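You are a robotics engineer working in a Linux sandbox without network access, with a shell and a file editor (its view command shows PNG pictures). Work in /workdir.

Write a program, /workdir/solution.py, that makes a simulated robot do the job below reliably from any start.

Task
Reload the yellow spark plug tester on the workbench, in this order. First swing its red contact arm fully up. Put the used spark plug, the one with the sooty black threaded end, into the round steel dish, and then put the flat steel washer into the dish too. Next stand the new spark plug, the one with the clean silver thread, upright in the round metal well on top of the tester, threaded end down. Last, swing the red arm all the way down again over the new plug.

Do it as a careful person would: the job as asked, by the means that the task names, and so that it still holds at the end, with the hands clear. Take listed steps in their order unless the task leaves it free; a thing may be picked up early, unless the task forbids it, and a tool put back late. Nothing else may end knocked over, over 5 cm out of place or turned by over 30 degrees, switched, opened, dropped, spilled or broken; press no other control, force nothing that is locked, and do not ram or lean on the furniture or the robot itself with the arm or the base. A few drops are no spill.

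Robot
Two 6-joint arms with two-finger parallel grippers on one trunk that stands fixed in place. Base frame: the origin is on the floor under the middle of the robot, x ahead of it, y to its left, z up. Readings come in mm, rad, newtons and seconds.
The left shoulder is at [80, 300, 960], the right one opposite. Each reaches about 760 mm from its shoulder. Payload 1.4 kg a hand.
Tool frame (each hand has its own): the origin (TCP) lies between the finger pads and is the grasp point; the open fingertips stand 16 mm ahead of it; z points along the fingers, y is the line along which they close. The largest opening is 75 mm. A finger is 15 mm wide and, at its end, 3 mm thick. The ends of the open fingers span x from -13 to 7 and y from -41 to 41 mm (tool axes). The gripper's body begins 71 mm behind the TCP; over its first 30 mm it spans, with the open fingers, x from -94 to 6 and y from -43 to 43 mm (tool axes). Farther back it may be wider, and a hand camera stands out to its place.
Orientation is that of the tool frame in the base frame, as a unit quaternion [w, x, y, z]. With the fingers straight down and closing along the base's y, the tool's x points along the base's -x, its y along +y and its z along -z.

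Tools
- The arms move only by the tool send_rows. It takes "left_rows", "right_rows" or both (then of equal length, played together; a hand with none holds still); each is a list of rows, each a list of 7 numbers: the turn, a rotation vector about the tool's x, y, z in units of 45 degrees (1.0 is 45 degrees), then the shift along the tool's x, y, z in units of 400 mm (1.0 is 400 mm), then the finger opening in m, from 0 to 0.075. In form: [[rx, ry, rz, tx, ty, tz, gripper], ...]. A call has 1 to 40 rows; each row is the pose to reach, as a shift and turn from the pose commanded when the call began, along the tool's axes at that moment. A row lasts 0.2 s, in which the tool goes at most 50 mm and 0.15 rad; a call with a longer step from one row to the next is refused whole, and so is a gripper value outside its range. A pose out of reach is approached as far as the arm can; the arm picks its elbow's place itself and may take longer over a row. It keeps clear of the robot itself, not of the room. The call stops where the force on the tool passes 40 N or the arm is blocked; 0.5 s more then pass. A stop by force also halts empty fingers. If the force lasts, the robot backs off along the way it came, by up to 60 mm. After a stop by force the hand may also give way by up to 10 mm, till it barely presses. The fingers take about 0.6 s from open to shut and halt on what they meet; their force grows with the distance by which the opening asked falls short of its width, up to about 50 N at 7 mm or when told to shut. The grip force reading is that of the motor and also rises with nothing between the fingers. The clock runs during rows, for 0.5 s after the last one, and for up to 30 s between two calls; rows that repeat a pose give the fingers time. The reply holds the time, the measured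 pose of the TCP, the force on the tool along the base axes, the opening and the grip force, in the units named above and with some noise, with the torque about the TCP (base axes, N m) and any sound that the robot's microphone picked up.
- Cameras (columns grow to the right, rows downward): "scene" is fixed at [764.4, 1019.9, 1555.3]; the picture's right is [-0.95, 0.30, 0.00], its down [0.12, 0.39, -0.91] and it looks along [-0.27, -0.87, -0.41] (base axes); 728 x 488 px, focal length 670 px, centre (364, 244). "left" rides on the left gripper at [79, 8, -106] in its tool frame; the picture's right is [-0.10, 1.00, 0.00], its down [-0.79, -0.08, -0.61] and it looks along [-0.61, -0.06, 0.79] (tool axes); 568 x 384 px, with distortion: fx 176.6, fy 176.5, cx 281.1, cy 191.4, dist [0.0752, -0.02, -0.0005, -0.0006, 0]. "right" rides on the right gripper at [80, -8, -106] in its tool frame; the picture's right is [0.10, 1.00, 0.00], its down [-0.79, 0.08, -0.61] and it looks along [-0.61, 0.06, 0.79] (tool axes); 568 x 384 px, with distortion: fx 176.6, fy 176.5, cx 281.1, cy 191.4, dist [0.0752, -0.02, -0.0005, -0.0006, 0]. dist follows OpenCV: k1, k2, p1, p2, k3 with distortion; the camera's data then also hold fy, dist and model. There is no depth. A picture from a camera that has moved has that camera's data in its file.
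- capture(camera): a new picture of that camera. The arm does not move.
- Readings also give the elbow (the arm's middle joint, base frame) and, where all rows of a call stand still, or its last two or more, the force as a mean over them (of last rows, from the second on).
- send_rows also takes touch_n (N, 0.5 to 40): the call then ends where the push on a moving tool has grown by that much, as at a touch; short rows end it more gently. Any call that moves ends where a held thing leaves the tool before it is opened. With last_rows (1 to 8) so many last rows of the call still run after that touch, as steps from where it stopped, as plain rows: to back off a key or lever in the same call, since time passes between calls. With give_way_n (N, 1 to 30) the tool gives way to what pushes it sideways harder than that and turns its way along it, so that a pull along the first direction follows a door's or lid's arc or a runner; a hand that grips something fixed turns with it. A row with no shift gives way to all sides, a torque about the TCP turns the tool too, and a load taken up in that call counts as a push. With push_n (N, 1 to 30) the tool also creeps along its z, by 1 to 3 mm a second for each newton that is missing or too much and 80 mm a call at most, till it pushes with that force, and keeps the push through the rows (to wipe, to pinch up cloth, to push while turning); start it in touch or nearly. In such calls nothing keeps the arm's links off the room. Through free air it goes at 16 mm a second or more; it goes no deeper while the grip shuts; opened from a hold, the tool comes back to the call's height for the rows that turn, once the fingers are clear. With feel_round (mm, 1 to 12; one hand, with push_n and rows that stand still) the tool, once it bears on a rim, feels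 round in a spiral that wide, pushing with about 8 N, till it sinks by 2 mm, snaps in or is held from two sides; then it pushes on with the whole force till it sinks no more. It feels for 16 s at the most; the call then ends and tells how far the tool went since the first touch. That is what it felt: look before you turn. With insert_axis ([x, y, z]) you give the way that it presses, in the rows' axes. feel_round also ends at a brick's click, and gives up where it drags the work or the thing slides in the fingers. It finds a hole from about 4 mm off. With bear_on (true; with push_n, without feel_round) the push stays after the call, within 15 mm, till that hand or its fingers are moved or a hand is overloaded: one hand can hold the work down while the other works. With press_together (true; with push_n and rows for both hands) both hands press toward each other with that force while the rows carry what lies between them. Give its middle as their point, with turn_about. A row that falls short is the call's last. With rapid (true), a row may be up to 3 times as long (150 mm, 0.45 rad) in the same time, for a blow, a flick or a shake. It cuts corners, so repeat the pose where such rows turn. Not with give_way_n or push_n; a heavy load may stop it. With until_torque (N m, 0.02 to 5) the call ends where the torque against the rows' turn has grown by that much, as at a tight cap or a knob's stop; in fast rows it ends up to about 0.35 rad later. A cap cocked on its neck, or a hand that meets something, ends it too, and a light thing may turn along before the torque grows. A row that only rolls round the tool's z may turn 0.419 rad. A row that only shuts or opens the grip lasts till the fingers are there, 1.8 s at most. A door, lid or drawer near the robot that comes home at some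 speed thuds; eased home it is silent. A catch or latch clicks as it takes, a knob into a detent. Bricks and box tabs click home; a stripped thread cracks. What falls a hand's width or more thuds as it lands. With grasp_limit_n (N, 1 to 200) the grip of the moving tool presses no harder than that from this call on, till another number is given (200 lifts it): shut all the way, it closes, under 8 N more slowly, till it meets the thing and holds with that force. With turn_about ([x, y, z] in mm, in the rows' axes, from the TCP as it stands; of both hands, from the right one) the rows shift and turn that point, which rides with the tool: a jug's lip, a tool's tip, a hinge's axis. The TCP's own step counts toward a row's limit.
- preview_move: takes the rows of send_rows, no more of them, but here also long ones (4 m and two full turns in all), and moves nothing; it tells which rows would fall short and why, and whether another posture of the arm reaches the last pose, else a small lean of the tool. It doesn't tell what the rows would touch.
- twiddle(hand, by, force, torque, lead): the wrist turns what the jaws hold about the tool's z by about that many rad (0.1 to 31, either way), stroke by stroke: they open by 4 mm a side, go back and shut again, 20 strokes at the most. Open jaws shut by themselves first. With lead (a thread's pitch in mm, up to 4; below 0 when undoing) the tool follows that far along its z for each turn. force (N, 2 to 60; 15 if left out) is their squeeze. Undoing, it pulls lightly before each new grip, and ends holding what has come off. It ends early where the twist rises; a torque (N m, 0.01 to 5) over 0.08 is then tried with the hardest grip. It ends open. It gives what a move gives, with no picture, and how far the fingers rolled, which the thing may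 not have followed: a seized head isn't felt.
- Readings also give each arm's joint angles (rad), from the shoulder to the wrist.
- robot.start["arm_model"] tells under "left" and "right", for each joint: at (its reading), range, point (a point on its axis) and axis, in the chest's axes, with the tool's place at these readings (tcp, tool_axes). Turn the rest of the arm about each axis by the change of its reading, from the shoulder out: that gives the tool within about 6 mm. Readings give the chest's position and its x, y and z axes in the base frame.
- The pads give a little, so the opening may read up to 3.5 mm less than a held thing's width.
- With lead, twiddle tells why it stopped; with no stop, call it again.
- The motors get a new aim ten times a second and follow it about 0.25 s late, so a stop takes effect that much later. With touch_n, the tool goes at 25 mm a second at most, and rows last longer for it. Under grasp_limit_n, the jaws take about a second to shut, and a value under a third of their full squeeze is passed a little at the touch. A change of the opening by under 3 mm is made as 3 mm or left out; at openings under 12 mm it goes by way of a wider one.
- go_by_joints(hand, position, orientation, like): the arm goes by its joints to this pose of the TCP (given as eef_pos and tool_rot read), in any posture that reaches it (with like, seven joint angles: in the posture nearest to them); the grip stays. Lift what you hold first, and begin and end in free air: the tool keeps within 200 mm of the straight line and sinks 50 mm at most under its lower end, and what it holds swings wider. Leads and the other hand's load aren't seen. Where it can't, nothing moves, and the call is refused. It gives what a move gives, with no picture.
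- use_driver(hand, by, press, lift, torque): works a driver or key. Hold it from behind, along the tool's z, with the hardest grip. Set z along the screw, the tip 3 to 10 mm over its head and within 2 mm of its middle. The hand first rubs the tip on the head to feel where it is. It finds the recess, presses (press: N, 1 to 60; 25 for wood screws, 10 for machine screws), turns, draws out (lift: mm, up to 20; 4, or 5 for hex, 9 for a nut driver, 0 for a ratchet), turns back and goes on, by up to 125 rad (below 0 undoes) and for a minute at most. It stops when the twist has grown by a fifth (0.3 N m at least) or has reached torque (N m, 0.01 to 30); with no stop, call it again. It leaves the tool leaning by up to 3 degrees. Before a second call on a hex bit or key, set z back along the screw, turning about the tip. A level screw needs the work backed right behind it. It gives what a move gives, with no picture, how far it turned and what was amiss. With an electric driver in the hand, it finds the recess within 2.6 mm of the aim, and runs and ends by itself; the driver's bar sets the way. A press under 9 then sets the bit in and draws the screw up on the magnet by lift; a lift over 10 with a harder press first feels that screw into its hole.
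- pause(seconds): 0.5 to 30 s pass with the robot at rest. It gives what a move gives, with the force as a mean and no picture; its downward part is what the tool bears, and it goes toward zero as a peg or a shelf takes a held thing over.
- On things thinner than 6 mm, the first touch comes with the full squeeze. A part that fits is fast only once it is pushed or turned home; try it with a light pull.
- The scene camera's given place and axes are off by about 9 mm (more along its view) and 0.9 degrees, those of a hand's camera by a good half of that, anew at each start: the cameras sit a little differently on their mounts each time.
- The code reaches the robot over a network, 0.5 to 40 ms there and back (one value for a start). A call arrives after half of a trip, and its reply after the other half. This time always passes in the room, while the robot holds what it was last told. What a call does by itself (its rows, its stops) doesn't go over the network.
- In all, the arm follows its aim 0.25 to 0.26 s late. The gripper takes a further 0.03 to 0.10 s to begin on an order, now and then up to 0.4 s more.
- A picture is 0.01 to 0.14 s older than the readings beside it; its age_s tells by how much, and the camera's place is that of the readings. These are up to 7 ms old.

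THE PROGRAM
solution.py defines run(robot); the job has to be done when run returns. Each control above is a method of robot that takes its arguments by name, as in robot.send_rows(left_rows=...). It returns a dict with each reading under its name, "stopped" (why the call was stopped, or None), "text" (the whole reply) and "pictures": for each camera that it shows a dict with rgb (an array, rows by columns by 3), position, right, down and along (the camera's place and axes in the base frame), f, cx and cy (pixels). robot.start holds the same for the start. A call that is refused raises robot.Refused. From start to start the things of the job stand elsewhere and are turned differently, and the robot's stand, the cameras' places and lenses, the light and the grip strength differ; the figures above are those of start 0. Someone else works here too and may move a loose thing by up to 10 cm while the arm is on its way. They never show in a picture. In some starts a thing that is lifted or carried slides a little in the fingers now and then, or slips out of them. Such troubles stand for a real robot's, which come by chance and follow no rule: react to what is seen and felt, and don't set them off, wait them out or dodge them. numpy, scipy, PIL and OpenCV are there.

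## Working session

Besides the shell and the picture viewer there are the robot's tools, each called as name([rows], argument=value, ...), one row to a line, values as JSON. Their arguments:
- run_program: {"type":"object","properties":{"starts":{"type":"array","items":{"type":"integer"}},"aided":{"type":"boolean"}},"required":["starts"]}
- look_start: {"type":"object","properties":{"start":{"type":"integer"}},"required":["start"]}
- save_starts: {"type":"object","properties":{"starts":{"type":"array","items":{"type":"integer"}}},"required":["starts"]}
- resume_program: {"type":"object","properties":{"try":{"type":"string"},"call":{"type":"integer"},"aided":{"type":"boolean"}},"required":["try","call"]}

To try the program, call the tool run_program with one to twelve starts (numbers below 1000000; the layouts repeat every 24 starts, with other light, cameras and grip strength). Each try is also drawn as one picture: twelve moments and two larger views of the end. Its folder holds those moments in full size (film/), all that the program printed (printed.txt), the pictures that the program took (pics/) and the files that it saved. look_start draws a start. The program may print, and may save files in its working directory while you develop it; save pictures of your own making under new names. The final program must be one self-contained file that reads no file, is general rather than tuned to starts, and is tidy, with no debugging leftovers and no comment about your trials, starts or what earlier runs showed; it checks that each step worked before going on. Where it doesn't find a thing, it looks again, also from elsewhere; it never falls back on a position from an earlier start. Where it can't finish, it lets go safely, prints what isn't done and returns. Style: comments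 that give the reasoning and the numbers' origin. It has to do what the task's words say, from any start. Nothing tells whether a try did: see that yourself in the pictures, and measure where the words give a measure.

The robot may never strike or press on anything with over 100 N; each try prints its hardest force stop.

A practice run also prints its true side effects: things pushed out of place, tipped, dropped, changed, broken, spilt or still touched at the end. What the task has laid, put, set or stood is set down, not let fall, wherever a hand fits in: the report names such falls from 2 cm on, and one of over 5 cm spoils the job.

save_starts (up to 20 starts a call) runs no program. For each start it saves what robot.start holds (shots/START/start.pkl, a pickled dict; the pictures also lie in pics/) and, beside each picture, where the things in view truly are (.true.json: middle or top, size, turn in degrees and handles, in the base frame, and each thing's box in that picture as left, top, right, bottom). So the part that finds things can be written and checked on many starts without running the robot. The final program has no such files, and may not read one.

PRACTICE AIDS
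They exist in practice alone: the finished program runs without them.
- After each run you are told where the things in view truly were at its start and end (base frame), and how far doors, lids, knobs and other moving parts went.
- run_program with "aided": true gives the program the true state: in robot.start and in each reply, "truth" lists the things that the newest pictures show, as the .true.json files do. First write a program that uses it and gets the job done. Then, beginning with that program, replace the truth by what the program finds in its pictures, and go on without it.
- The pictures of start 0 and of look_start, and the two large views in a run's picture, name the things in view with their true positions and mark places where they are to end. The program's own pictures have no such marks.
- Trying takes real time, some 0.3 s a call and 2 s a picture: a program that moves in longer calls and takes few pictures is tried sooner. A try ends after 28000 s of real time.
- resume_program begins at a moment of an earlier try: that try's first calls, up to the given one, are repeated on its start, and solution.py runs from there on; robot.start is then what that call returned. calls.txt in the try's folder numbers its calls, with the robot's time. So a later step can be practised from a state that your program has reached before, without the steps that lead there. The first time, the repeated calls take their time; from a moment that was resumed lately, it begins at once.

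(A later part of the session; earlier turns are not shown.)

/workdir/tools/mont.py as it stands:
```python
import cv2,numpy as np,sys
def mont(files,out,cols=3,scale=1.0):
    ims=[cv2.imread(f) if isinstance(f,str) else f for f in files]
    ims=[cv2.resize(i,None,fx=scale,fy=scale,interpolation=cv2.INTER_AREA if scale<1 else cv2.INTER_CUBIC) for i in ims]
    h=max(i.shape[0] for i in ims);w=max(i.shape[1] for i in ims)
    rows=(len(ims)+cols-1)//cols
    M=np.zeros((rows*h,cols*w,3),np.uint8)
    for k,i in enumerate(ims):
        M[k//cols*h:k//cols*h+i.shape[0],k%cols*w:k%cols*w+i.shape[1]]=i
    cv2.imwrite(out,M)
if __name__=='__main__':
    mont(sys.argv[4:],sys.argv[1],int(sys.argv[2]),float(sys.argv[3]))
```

View /workdir/view/a.png

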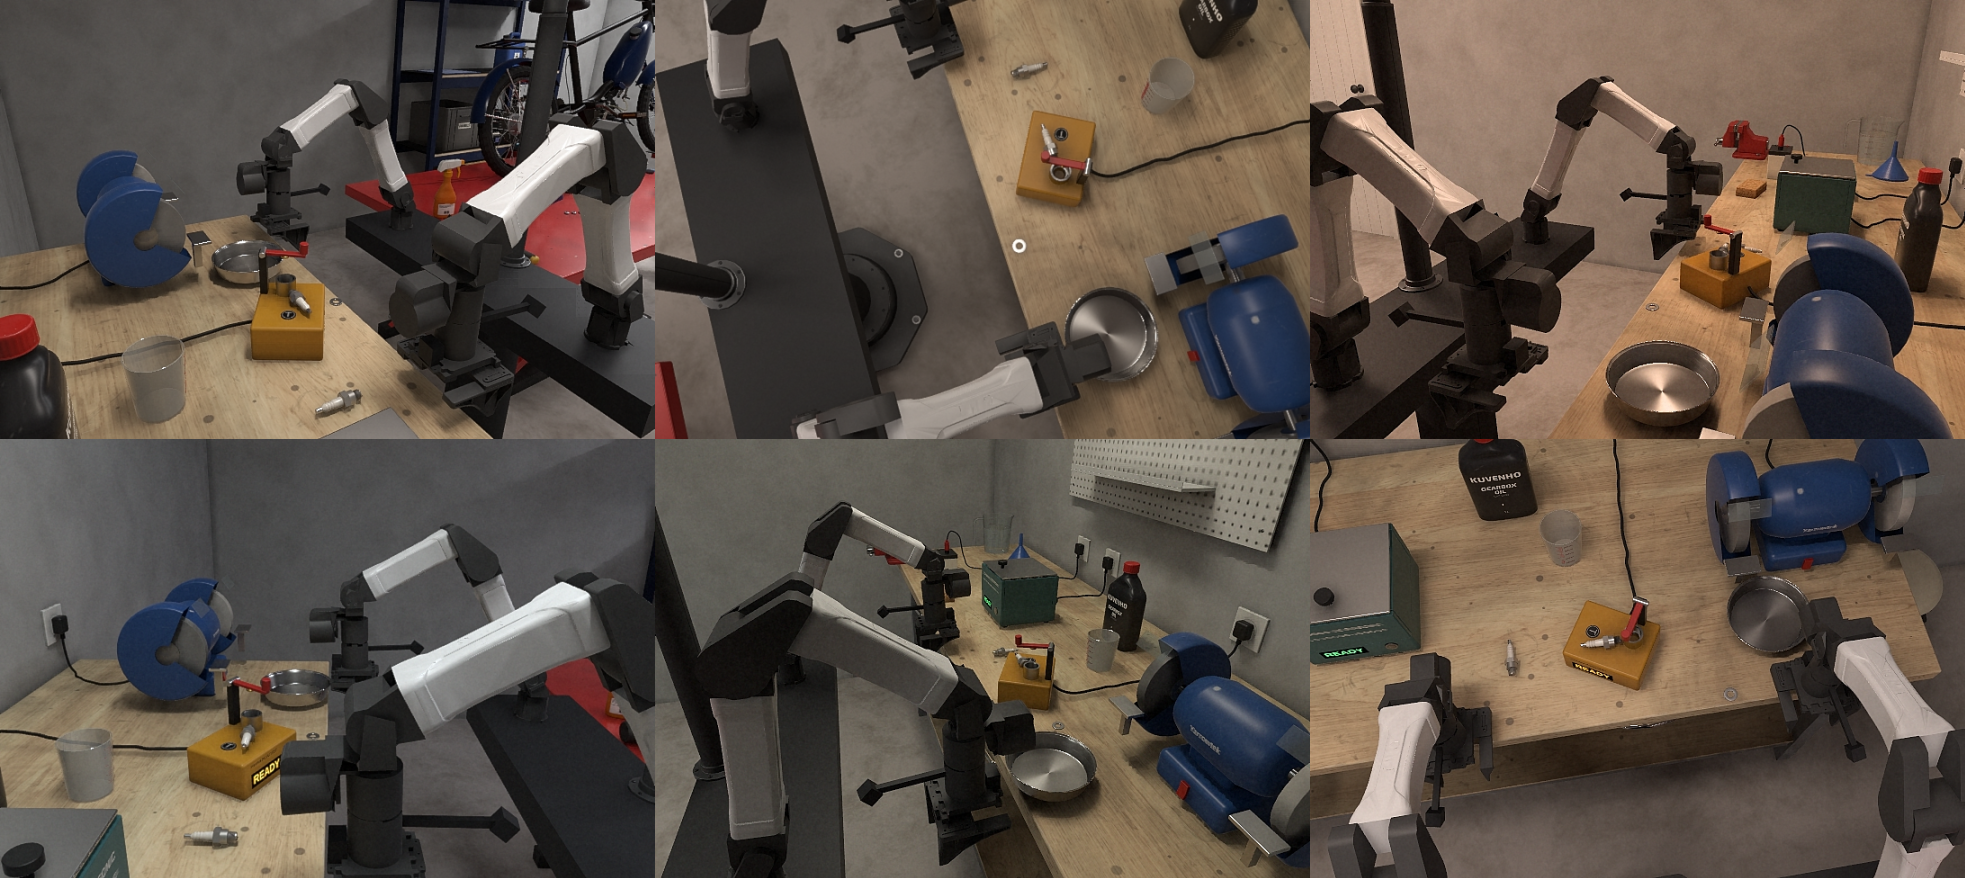

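View /workdir/view/b.png

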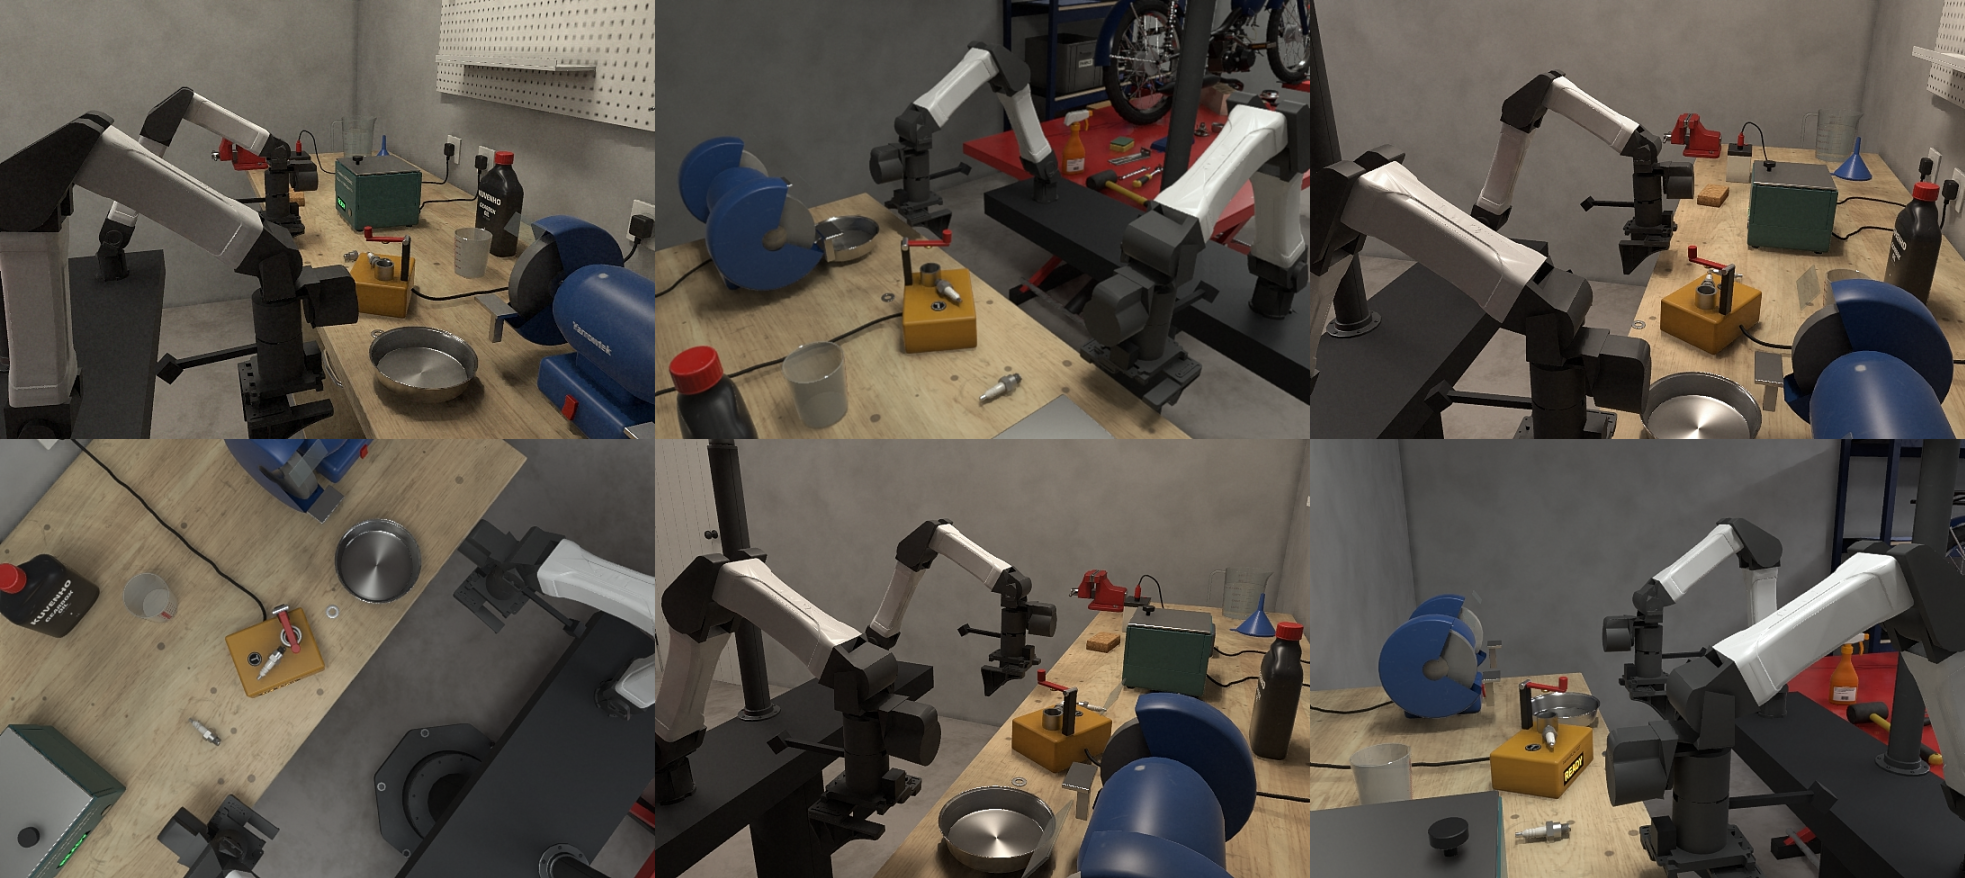

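```bash
cd /workdir; cat > tools/crop.py <<'E'
import json,cv2,numpy as np,sys
sys.path.insert(0,'tools')
from mont import mont
name=sys.argv[1]; R=int(sys.argv[2]); ims=[]
for s in map(int,sys.argv[3:]):
    im=cv2.imread(f'shots/{s}/pics/000_scene.png')
    for t in json.load(open(f'shots/{s}/pics/000_scene.true.json'))['things']:
        if t['name']==name and 'box' in t:
            b=t['box'];c=((b[0]+b[2])/2,(b[1]+b[3])/2)
            ims.append(cv2.resize(cv2.getRectSubPix(im,(2*R,2*R),c),(480,480),interpolation=cv2.INTER_CUBIC))
mont(ims,'view/a.png',4)
E
python3 tools/crop.py "sooty spark plug" 70 1 7 20 21 14 17 10 19
```

```text
(no output)
```

View /workdir/view/a.png

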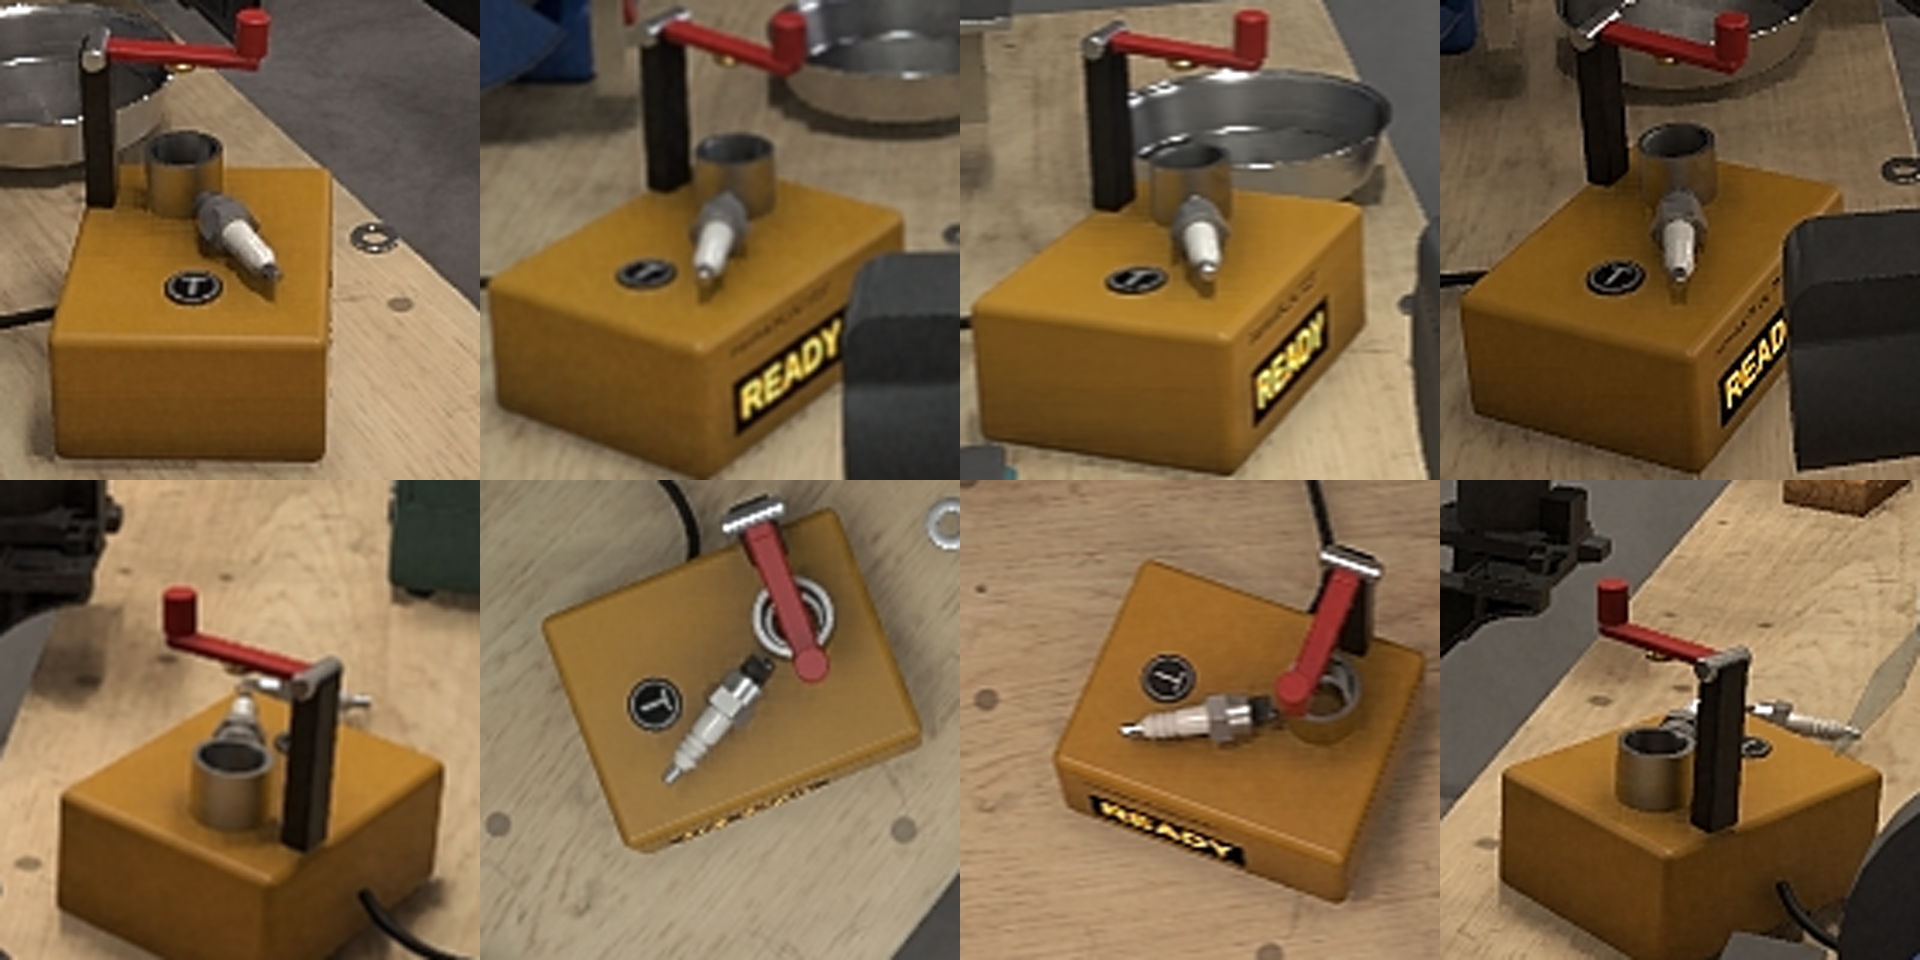

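```bash
cd /workdir; cat > tools/kin.py <<'E'
import numpy as np
from scipy.spatial.transform import Rotation as Rot
def unit(v):
    v=np.asarray(v,float); return v/np.linalg.norm(v,axis=-1,keepdims=True)
def rot(v): return Rot.from_rotvec(v).as_matrix()
def rvec(R): return Rot.from_matrix(R).as_rotvec()
def quat2R(q): return Rot.from_quat([q[1],q[2],q[3],q[0]]).as_matrix()
class Kin:
    def __init__(s,model,chest):
        s.at=np.array(model['at']);s.lim=np.array(model['range'])
        s.pt=np.array(model['point'])+chest;s.ax=np.array(model['axis'])
        s.tcp=np.array(model['tcp'])+chest;s.R=np.array(model['tool_axes']).T
        z=np.array([0,0,0,0,0,np.pi/2,0.])
        p,R,P,A=s.fk(z,True)
        s.P0,s.A0,s.p0,s.R0=P,A,p,R
    def fk(s,q,full=False):
        R=np.eye(3);t=np.zeros(3);P=[];A=[]
        for i in range(7):
            P.append(R@s.pt[i]+t);A.append(R@s.ax[i])
            Ri=rot(s.ax[i]*(q[i]-s.at[i]))
            t=t+R@(s.pt[i]-Ri@s.pt[i]);R=R@Ri
        if full: return R@s.tcp+t,R@s.R,np.array(P),np.array(A)
        return R@s.tcp+t,R@s.R
if __name__=='__main__':
    import pickle
    np.set_printoptions(precision=3,suppress=True)
    for st in (0,5):
      d=pickle.load(open(f'shots/{st}/start.pkl','rb'))
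      for h in('left','right'):
        k=Kin(d['arm_model'][h],np.array([0,0,960.]))
        print(h);print(np.c_[k.P0,k.A0]);print(k.p0);print(k.R0)
E
python3 tools/kin.py
```

```text
left
[[  60.     300.     919.1      0.       0.      -1.   ]
 [  80.     299.99   960.      -0.       1.       0.   ]
 [  80.     299.99   960.       0.       0.       0.   ]
 [  79.969  300.019 1223.99    -0.       1.       0.   ]
 [  19.955  299.968 1468.983   -0.       1.       0.   ]
 [ -19.626  299.941 1543.001   -1.      -0.      -0.   ]
 [  19.879  299.984 1578.285    0.      -0.      -1.   ]]
[  63.869  300.052 1709.255]
[[ 1. -0. -0.]
 [ 0.  1.  0.]
 [ 0. -0.  1.]]
right
[[  60.    -300.     919.1      0.       0.       1.   ]
 [  80.    -299.999  960.      -0.       1.       0.   ]
 [  80.    -299.999  960.       0.       0.       0.   ]
 [  80.021 -300.017 1224.021   -0.       1.      -0.   ]
 [  20.061 -299.956 1469.008   -0.       1.      -0.   ]
 [ -19.501 -300.06  1542.983    1.       0.       0.   ]
 [  20.066 -299.99  1578.309   -0.       0.       1.   ]]
[  64.008 -299.985 1709.331]
[[ 1. -0. -0.]
 [ 0.  1.  0.]
 [ 0. -0.  1.]]
left
[[  60.     300.     919.1      0.       0.      -1.   ]
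 [  80.     299.992  960.       0.       1.       0.   ]
 [  80.     299.992  960.       0.       0.       0.   ]
 [  79.984  299.967 1223.946    0.       1.      -0.   ]
 [  19.911  299.986 1468.963    0.       1.       0.   ]
 [ -19.55   299.984 1542.967   -1.       0.      -0.   ]
 [  19.887  299.998 1578.267    0.       0.      -1.   ]]
[  63.905  299.998 1709.306]
[[ 1.  0. -0.]
 [-0.  1. -0.]
 [ 0.  0.  1.]]
right
[[  60.    -300.     919.1      0.       0.       1.   ]
 [  80.    -299.992  960.       0.       1.       0.   ]
 [  80.    -299.992  960.       0.       0.       0.   ]
 [  80.002 -299.939 1223.992    0.       1.       0.   ]
 [  19.967 -300.003 1468.976    0.       1.      -0.   ]
 [ -19.502 -299.982 1543.039    1.      -0.       0.   ]
 [  19.965 -300.026 1578.277    0.      -0.       1.   ]]
[  63.938 -300.037 1709.323]
[[ 1.  0.  0.]
 [-0.  1. -0.]
 [-0.  0.  1.]]
```

```bash
cd /workdir; cat >> tools/kin.py <<'E'

FORE=np.hypot(60,245);FA=np.arctan2(60,245)
def ik(hand,p,R):
    """vectorised; returns q(6) in 'right' convention (az,q2,q4,q5,b,c) and reach"""
    p=np.asarray(p,float);R=np.asarray(R,float)
    W=p-R@np.array([44,0,166.3])-np.array([60,300 if hand=='left' else -300,960])
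    a=np.arctan2(W[...,1],W[...,0]);r=np.hypot(W[...,0],W[...,1])-20
    ca,sa=np.cos(a)[...,None],np.sin(a)[...,None]
    rx=ca*R[...,0,:]+sa*R[...,1,:];ry=-sa*R[...,0,:]+ca*R[...,1,:];rz=R[...,2,:]
    pitch=np.arctan2(rx[...,2],rz[...,2])%(2*np.pi)
    b=-np.arcsin(np.clip(ry[...,2],-1,1));c=np.arctan2(ry[...,0],ry[...,1])
    u=r-74*np.sin(pitch);v=W[...,2]-74*np.cos(pitch);D=np.hypot(u,v)
    e=np.arccos(np.clip((D*D-264**2-FORE**2)/(2*264*FORE),-1,1))
    q2=np.arctan2(u,v)-np.arctan2(FORE*np.sin(e),264+FORE*np.cos(e));q4=e+FA
    return np.stack([a,q2,q4,pitch-q2-q4,b,c],-1),D
def ok(hand,p,R,m=508):
    q,D=ik(hand,p,R)
    return (D<m)&(abs(q[...,3])<1.48)&(abs(q[...,4])<1.45)&(abs(q[...,5])<2.0)&(q[...,2]<3.0)
E
cat > tools/reach.py <<'E'
import sys;sys.path.insert(0,'tools')
from kin import *
np.set_printoptions(precision=3,suppress=True)
print(ik('left',[397.5, 299.6, 885.5],quat2R([0.002, 0.003, 1.0, -0.003])))
def grasp(t_az,al,ph,flip):
    # t: axis direction, al: lean of z toward t, ph: roll about t
    t=np.array([np.cos(t_az),np.sin(t_az),0]);n=np.cross([0,0,1],t)
    dn=-np.cos(ph)*np.array([0,0,1])+np.sin(ph)*n
    z=np.cos(al)*dn+np.sin(al)*t;y=np.cross(dn,t)*flip
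    return np.c_[np.cross(y,z),y,z]
d=np.radians
for P in ([571,27,970],[571,-23,970],[571,77,970],[571,127,970],[621,27,970],[621,77,970]):
  for hand in('left','right'):
    out=[]
    for skew in (0,10,20,30):
      for ph in (0,15,30,40,50,60):
        sk=-skew if hand=='right' else skew
        als=[(al,f) for f in(1,-1) for al in range(-70,71,5) if ok(hand,np.array(P)-(R:=grasp(d(90+sk),d(al),-d(ph),f))[:,2]*11,R)]
        if als:
            out.append(f'skew{skew} ph{ph}:'+','.join(f'{a}{"+" if f>0 else "-"}' for a,f in als))
            if len(als)>3:break
    print(P,hand);print('   '+'\n   '.join(out))
E
python3 tools/reach.py
```

```text
(array([0.001, 0.464, 1.628, 1.045, 0.006, 0.007]), np.float64(396.9100488381696))
[571, 27, 970] left
   skew0 ph0:-70+,-65-,-60-,-55-
   skew10 ph0:-70+,-65+,-60+,-55+
   skew20 ph0:-70+,-65+,-60+,-55+,-50+,-45+
   skew30 ph0:-70+,-65+,-60+,-55+,-50+,-45+
[571, 27, 970] right
   skew0 ph0:70-
   skew0 ph15:35+,40+,45+,50+,50-,55-,60-,65-,70-
   skew10 ph0:60-,65-,70-
   skew10 ph15:45-,50-,55-,60-,65-,70-
   skew20 ph0:50-,55-,60-,65-,70-
   skew30 ph0:50-,55-,60-,65-,70-
[571, -23, 970] left
   skew0 ph0:-70+
   skew0 ph15:-70+,-65+,-60+,-55+,-50+,-50-,-45-,-40-,-35-,-30-
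   skew10 ph0:-70+,-65+,-60+
   skew10 ph15:-70+,-65+,-60+,-55+,-50+,-45+
   skew20 ph0:-70+,-65+,-60+,-55+,-50+
   skew30 ph0:-70+,-65+,-60+,-55+,-50+,-45+
[571, -23, 970] right
   skew0 ph0:55+,60+,65+,70-
   skew10 ph0:55-,60-,65-,70-
   skew20 ph0:45-,50-,55-,60-,65-,70-
   skew30 ph0:45-,50-,55-,60-,65-,70-
[571, 77, 970] left
   skew0 ph0:-70+,-70-,-65-,-60-,-55-
   skew10 ph0:-70+,-65+,-60+,-55+,-50+,-40-,-35-
   skew20 ph0:-70+,-65+,-60+,-55+,-50+,-45+
   skew30 ph0:-70+,-65+,-60+,-55+,-50+,-45+,-40+
[571, 77, 970] right
   skew0 ph15:60-,65-,70-
   skew0 ph30:35-,40-,45-,50-,55-,60-,65-,70-
   skew10 ph0:65-,70-
   skew10 ph15:50-,55-,60-,65-,70-
   skew20 ph0:55-,60-,65-,70-
   skew30 ph0:55-,60-,65-,70-
[571, 127, 970] left
   skew0 ph0:-70-,-65-
   skew0 ph15:-70+,-65+,-60+,-55+,-50+,-45+,-40+,-35+,-30+,-25+,-70-,-65-,-60-,-55-,-50-,-45-,-40-,-35-,-30-,-25-,-20-,-15-,-10-,-5-
   skew10 ph0:-70+,-65+,-60+,-55+,-50+,-65-,-60-,-55-,-50-,-45-,-40-,-35-,-30-
   skew20 ph0:-70+,-65+,-60+,-55+,-50+,-45+,-40+
   skew30 ph0:-70+,-65+,-60+,-55+,-50+,-45+,-40+,-35+
[571, 127, 970] right
   skew0 ph15:65-,70-
   skew0 ph30:50-,55-,60-,65-,70-
   skew10 ph0:70-
   skew10 ph15:60-,65-,70-
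   skew10 ph30:45-,50-,55-,60-,65-,70-
   skew20 ph0:65-,70-
   skew20 ph15:55-,60-,65-,70-
   skew30 ph0:60-,65-,70-
   skew30 ph15:55-,60-,65-,70-
[621, 27, 970] left
   skew0 ph15:-70+,-70-
   skew0 ph30:-70+,-65+,-60+,-55+,-50+,-45+,-40+,-35+,-30+,-70-,-65-,-60-,-55-,-50-,-45-,-40-,-35-,-30-,-25-,-20-,-15-,-10-
   skew10 ph0:-70+
   skew10 ph15:-70+,-65+,-60+,-55+
   skew20 ph0:-70+,-65+,-60+
   skew20 ph15:-70+,-65+,-60+,-55+,-50+
   skew30 ph0:-70+,-65+,-60+,-55+
[621, 27, 970] right
   skew0 ph30:25+,30+,35+,40+,45+,50+,55+,60+,65+,45-,50-,55-,60-,65-,70-
   skew10 ph15:60-,65-,70-
   skew10 ph30:40-,45-,50-,55-,60-,65-,70-
   skew20 ph0:65-,70-
   skew20 ph15:55-,60-,65-,70-
   skew30 ph0:60-,65-,70-
   skew30 ph15:50-,55-,60-,65-,70-
[621, 77, 970] left
   skew0 ph30:-70+,-65+,-60+,-55+,-50+,-45+,-40+,-35+,-30+,-25+,-20+,-70-,-65-,-60-,-55-,-50-,-45-,-40-,-35-,-30-,-25-,-20-,-15-,-10-,-5-,0-
   skew10 ph0:-70+
   skew10 ph15:-70+,-65+,-60+,-55+,-50+,-55-,-50-,-45-,-40-,-35-,-30-
   skew20 ph0:-70+,-65+,-60+
   skew20 ph15:-70+,-65+,-60+,-55+,-50+,-45+
   skew30 ph0:-70+,-65+,-60+,-55+,-50+
[621, 77, 970] right
   skew0 ph30:50+,60-,65-,70-
   skew10 ph15:65-,70-
   skew10 ph30:50-,55-,60-,65-,70-
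   skew20 ph0:70-
   skew20 ph15:60-,65-,70-
   skew20 ph30:50-,55-,60-,65-,70-
   skew30 ph0:65-,70-
   skew30 ph15:55-,60-,65-,70-
```

```bash
cd /workdir; cat > tools/explib.py <<'E'
import numpy as np, pickle, cv2
from scipy.spatial.transform import Rotation as Rot
np.set_printoptions(precision=2,suppress=True,linewidth=200)
d=np.radians
def rot(v): return Rot.from_rotvec(v).as_matrix()
def rvec(R): return Rot.from_matrix(R).as_rotvec()
def quat2R(q): return Rot.from_quat([q[1],q[2],q[3],q[0]]).as_matrix()
def tool(az,tilt,roll=0):
    return rot([0,0,d(az)])@rot([0,np.pi-d(tilt),0])@rot([0,0,d(roll)])
class X:
    def __init__(s,robot):
        s.r=robot;s.last=robot.start;s.log=[('start',None,robot.start)]
        s.cmd={h:s.pose(h) for h in('left','right')};s.g={h:min(.075,robot.start[h+'_gripper_width']/1000) for h in('left','right')}
    def pose(s,h): return np.array(s.last[h+'_eef_pos']),quat2R(s.last[h+'_tool_rot'])
    def move(s,h,p=None,R=None,g=None,step=35,ang=.12,hold=0,quiet=False,**kw):
        p0,R0=s.cmd[h];p=p0 if p is None else np.array(p,float);R=R0 if R is None else R
        if g is not None:s.g[h]=g/1000
        dp=R0.T@(p-p0);dr=rvec(R0.T@R)
        n=int(max(1,np.ceil(np.linalg.norm(dp)/step),np.ceil(np.linalg.norm(dr)/ang)))
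        rows=[[*(dr*k/n/(np.pi/4)),*(dp*k/n/400),s.g[h]] for k in list(range(1,n+1))+[n]*hold]
        rows=[[float(v) for v in r] for r in rows]
        s.last=s.r.send_rows(**{h+'_rows':rows},**kw);s.cmd[h]=(p,R)
        s.log.append(('move',(h,p,R,s.g[h]),{k:v for k,v in s.last.items() if k!='pictures'}))
        q,Q=s.pose(h)
        if not quiet: print(f"t{s.last['clock']:.1f}",h,'cmd',p,'err',q-p,np.degrees(rvec(Q@R.T)),'F',s.last[h+'_force'],'w',s.last[h+'_gripper_width'],s.last[h+'_gripper_force'],s.last['stopped'])
        return s.last
    def cap(s,c,tag=None):
        r=s.r.capture(camera=c)
        e={k:v for k,v in r.items() if k!='pictures'};e['pictures']={c:dict(r['pictures'][c])}
        s.log.append(('cap',(c,tag),{**{k:v for k,v in s.last.items() if k!='pictures'},**e}));return r
    def save(s):
        st=s.log[0][2];s.log[0]=('start',None,{k:(v if k!='pictures' else {c:dict(p) for c,p in v.items()}) for k,v in st.items()})
        pickle.dump(s.log,open('log.pkl','wb'))
E
cat > tools/e1.py <<'E'
def run(robot):
    x=X(robot)
    try:
        for h in('left','right'):
            p,R=x.cmd[h]
            r=x.move(h,[p[0]-20,p[1],1010],tool(0,5))
        print(r['text'],list(r.keys()),list(r['pictures'].keys()))
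        x.move('right',[400,-250,1090],tool(15,20));r=x.cap('right');print(r['text'],list(r.keys()))
        x.move('left',[400,220,1090],tool(-20,20));x.cap('left');x.cap('scene')
        x.move('left',g=30,hold=3);x.cap('left')
        x.move('left',g=0,hold=3);x.cap('left')
        x.move('left',[490,60,1100],tool(-30,35),g=75);x.cap('left');x.cap('right');x.cap('scene')
        x.move('left',[490,40,1040],tool(-30,45));x.cap('left');x.cap('right')
        x.move('left',[560,200,980],tool(0,35));x.cap('left');x.cap('scene')
        x.move('left',[540,70,1040],tool(-10,35,70));x.cap('left');x.cap('scene')
        x.move('left',[500,100,1100],tool(-10,35,0))
        x.move('left',[520,80,1100],tool(-10,35,-70));x.cap('left');x.cap('scene')
        x.move('left',[400,220,1090],tool(-20,20));x.cap('left')
        x.move('right',[450,-30,1000],tool(35,15));x.cap('right');x.cap('scene')
    finally: x.save()
E
cat tools/explib.py tools/e1.py > solution.py; python3 - <<'E'
import sys;sys.path.insert(0,'tools')
from kin import *
from explib import tool
for h,p,R in [('right',[400,-250,1090],tool(15,20)),('left',[400,220,1090],tool(-20,20)),('left',[490,60,1100],tool(-30,35)),('left',[490,40,1040],tool(-30,45)),('left',[560,200,980],tool(0,35)),('left',[540,70,1040],tool(-10,35,70)),('left',[520,80,1100],tool(-10,35,-70)),('right',[450,-30,1000],tool(35,15))]:
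    print(ik(h,p,R),np.array(p)+R@[79,8,-106])
E
```

```text
(array([ 0.14,  0.22,  1.12,  1.45, -0.04, -0.11]), np.float64(466.6031864482972)) [ 291.2  -270.87 1162.59]
(array([-0.23,  0.25,  1.09,  1.46,  0.04,  0.12]), np.float64(470.04700514250857)) [ 298.91  265.31 1162.59]
(array([-0.51,  0.8 ,  0.24,  1.49,  0.01,  0.01]), np.float64(518.1669759862405)) [ 385.3   129.68 1141.52]
(array([-0.55,  0.36,  1.31,  0.68, -0.02, -0.02]), np.float64(443.98706672364204)) [ 380.71  112.34 1059.09]
(array([-0.22,  0.55,  1.19,  0.8 , -0.13, -0.18]), np.float64(459.3959502789135)) [ 434.49  208.   1021.52]
(array([-0.58,  0.7 ,  0.77,  1.1 , -0.23,  0.88]), np.float64(498.46886662241)) [ 477.76  159.13 1115.64]
(array([-0.4 ,  0.54,  0.78,  1.22, -0.13, -1.41]), np.float64(497.49796165345333)) [ 419.85   25.06 1167.02]
(array([ 0.61,  0.99,  0.24,  1.65, -0.  , -0.01]), np.float64(518.9330922118921)) [ 360.43  -82.95 1081.94]
```

run_program(starts=[0])

```text
start 0: the program ran to its end; ended at 27 s after 33 calls; force stops 0; side effects: none; picture: runs/003_start0/film.png
truly, at the start (base frame, mm): tester contact arm middle [571.0, -15.0, 1035.0], turned to -4.0 degrees (shut 0.0, open 110.0); sooty spark plug middle [571.0, 40.0, 970.0], turned -180.0 degrees; parts dish middle [534.0, -321.0, 921.0], turned -129.0 degrees; washer middle [467.0, -13.0, 901.0], turned -138.0 degrees; new spark plug middle [596.0, 200.0, 910.0], turned 90.0 degrees; tester well top [571.0, -15.0, 959.0], turned 150.0 degrees; cleaner start key middle [634.0, 395.0, 944.0], slid to -0.0 (shut 0.0, open 2.0); test key middle [598.0, 50.0, 960.0], slid to -0.0 (shut 0.0, open 2.0); spark plug tester middle [580.0, 20.0, 968.0], turned -120.0 degrees; ultrasonic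 cleaner middle [723.0, 450.0, 975.0], turned -90.0 degrees; cleaner lid middle [719.0, 450.0, 1054.0], turned to -0.0 degrees (shut 0.0, open 105.0); sanding block middle [540.0, 670.0, 915.0], turned -100.0 degrees; right workbench drawer middle [647.0, -29.0, 778.0], slid to 0.0 (shut 0.0, open 415.0)
truly, at the end (base frame, mm): tester contact arm middle [571.0, -15.0, 1035.0], turned to -4.0 degrees (shut 0.0, open 110.0); sooty spark plug middle [571.0, 40.0, 970.0], turned -180.0 degrees; parts dish middle [534.0, -321.0, 921.0], turned -129.0 degrees; washer middle [467.0, -13.0, 901.0], turned -138.0 degrees; new spark plug middle [518.0, 243.0, 910.0], turned 87.0 degrees; tester well top [571.0, -15.0, 959.0], turned 150.0 degrees; spark plug tester middle [580.0, 20.0, 968.0], turned -120.0 degrees; test key middle [598.0, 50.0, 960.0], slid to -0.0 (shut 0.0, open 2.0); right workbench drawer middle [647.0, -29.0, 778.0], slid to 0.0 (shut 0.0, open 415.0); cleaner start key middle [634.0, 395.0, 944.0], slid to -0.0 (shut 0.0, open 2.0); oil measuring cup middle [800.0, 80.0, 943.0], turned 180.0 degrees; cleaner lid middle [719.0, 450.0, 1054.0], turned to -0.0 degrees (shut 0.0, open 105.0); bench grinder switch middle [685.0, -360.0, 928.0], turned to -7.0 degrees (shut -7.0, open 7.0); ultrasonic cleaner middle [723.0, 450.0, 975.0], turned -90.0 degrees; spark plug tester cord middle [862.0, -39.0, 927.0]; bench grinder wheels middle [760.0, -360.0, 1025.0], turned to 0.0 degrees (shut 0.0, open 180.0)
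truly, parts that move: tester contact arm turns from 0 (shut) to 110 (open) degrees: -4 at the start, -4 to -4 on the way, -4 at the end; cleaner start key slides from 0 (shut) to 2 (open) mm: -0 at the start, -0 to -0 on the way, -0 at the end; test key slides from 0 (shut) to 2 (open) mm: -0 at the start, -0 to -0 on the way, -0 at the end; cleaner lid turns from 0 (shut) to 105 (open) degrees: -0 at the start, -0 to -0 on the way, -0 at the end; right workbench drawer slides from 0 (shut) to 415 (open) mm: 0 at the start, 0 to 0 on the way, 0 at the end; bench grinder wheels turns from 0 (shut) to 180 (open) degrees: 0 at the start, 0 to 0 on the way, 0 at the end; bench grinder switch turns from -7 (shut) to 7 (open) degrees: -7 at the start, -7 to -7 on the way, -7 at the end
.002]
left_force: [-0.1, 0.6, -2.4]
left_wrist_torque: [-0.01, -0.07, -0.08]
left_gripper_width: 75.1
left_gripper_force: 0.1
left_joint angles: [0.0, 0.279, 0.0, 1.395, 1.395, 1.567, -0.003]
left_elbow: [153.0, 300.0, 1214.0]
right_eef_pos: [286.0, -302.0, 1005.0]
right_tool_rot: [0.038, 0.0, 0.999, -0.002]
right_force: [-0.9, -0.2, -3.0]
right_wrist_torque: [-0.01, -0.08, 0.02]
right_gripper_width: 75.1
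right_gripper_force: 0.1
right_joint angles: [-0.005, -0.073, 0.0, 1.787, 1.351, 1.574, -0.005]
right_elbow: [61.0, -299.9, 1223.1]
right joints allow a turn about the tool's z of: [2.094, -2.094]
chest position: [0.1, 0.1, 960.0]
chest axes: [[1.0, 0.0, 0.0], [0.0, 1.0, 0.0], [0.0, 0.0, 1.0]] ['stopped', 'text', 'clock', 'left_eef_pos', 'left_tool_rot', 'left_force', 'left_wrist_torque', 'left_gripper_width', 'left_gripper_force', 'left_joint angles', 'left_elbow', 'right_eef_pos', 'right_tool_rot', 'right_force', 'right_wrist_torque', 'right_gripper_width', 'right_gripper_force', 'right_joint angles', 'right_elbow', "right joints allow a turn about the tool's z of", 'chest position', 'chest axes', 'pictures'] []
t4.3 right cmd [ 400. -250. 1090.] err [-3.3 -2.5  0.9] [-0.31 -0.26 -0.47] F [1.2, 0.1, 2.2] w 75.1 0.0 None
taken ['stopped', 'text', 'taken', 'pictures']
t5.7 left cmd [ 400.  220. 1090.] err [ 0.3  2.3 -1. ] [0.38 0.55 0.53] F [5.0, 0.4, 3.8] w 75.1 0.0 None
t7.4 left cmd [ 400.  220. 1090.] err [ 0.3  1.9 -1.3] [0.02 0.48 0.46] F [2.2, -0.8, 0.1] w 30.0 0.0 None
t8.9 left cmd [ 400.  220. 1090.] err [ 0.3  1.9 -1.3] [0.04 0.48 0.35] F [2.5, -0.1, 0.9] w 0.0 37.6 None
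t10.7 left cmd [ 490.   60. 1100.] err [-2.3  3.6  2. ] [-0.4 -0.6 -0.1] F [-7.8, 3.8, -4.5] w 75.1 0.0 None
t11.6 left cmd [ 490.   40. 1040.] err [ 2.1 -0.6 -4.9] [ 0.26  0.4  -0.04] F [7.8, -4.7, 2.8] w 75.1 0.0 None
t13.4 left cmd [560. 200. 980.] err [-0.1 -1.7  2.5] [-0.22 -0.28 -0.43] F [2.2, -1.9, 2.4] w 75.1 0.0 None
t16.3 left cmd [ 540.   70. 1040.] err [-0.3  1.3  3.2] [-0.46 -0.12  0.42] F [-8.5, 6.6, -5.4] w 75.1 0.1 None
t19.4 left cmd [ 500.  100. 1100.] err [ 1.3 -1.3 -5.5] [ 0.69  0.73 -0.39] F [4.3, -3.3, 1.0] w 75.1 0.1 None
t22.1 left cmd [ 520.   80. 1100.] err [ 1.2 -2.2 -4.9] [ 0.66  0.59 -0.47] F [9.5, -5.9, 4.7] w 75.1 0.1 None
t25.0 left cmd [ 400.  220. 1090.] err [ 2.5 -1.4 -0.2] [-0.22  0.04  0.08] F [5.1, -2.2, 3.7] w 75.1 0.1 None
t26.9 right cmd [ 450.  -30. 1000.] err [ -1.  -12.5   6.1] [ 0.31 -0.66 -0.96] F [-6.1, -4.1, -3.4] w 75.1 0.0 None
```

```bash
cd /workdir; ls runs/003_start0 runs/003_start0/pics; cat runs/003_start0/calls.txt | head -8; cd runs/003_start0/pics; python3 /workdir/tools/mont.py /workdir/view/a.png 3 1.1 $(ls *_left.png | tail -9); python3 /workdir/tools/mont.py /workdir/view/b.png 3 0.9 $(ls *_right.png | tail -4)  $(ls *_scene.png | tail -6| head -5)
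```

```text
runs/003_start0:
calls.txt
film
film.png
log.pkl
pics
printed.txt
solution.py

runs/003_start0/pics:
000_left.json
000_left.png
000_right.json
000_right.png
000_scene.json
000_scene.png
004_right.json
004_right.png
007_left.json
007_left.png
008_scene.json
008_scene.png
010_left.json
010_left.png
012_left.json
012_left.png
014_left.json
014_left.png
015_right.json
015_right.png
016_scene.json
016_scene.png
018_left.json
018_left.png
019_right.json
019_right.png
021_left.json
021_left.png
022_scene.json
022_scene.png
024_left.json
024_left.png
025_scene.json
025_scene.png
029_left.json
029_left.png
030_scene.json
030_scene.png
032_left.json
032_left.png
034_right.json
034_right.png
035_scene.json
035_scene.png
1 1.4 s send_rows
2 2.7 s send_rows
3 4.3 s send_rows
4 4.3 s capture
5 5.7 s send_rows
6 5.7 s capture
7 5.7 s capture
8 7.4 s send_rows
```

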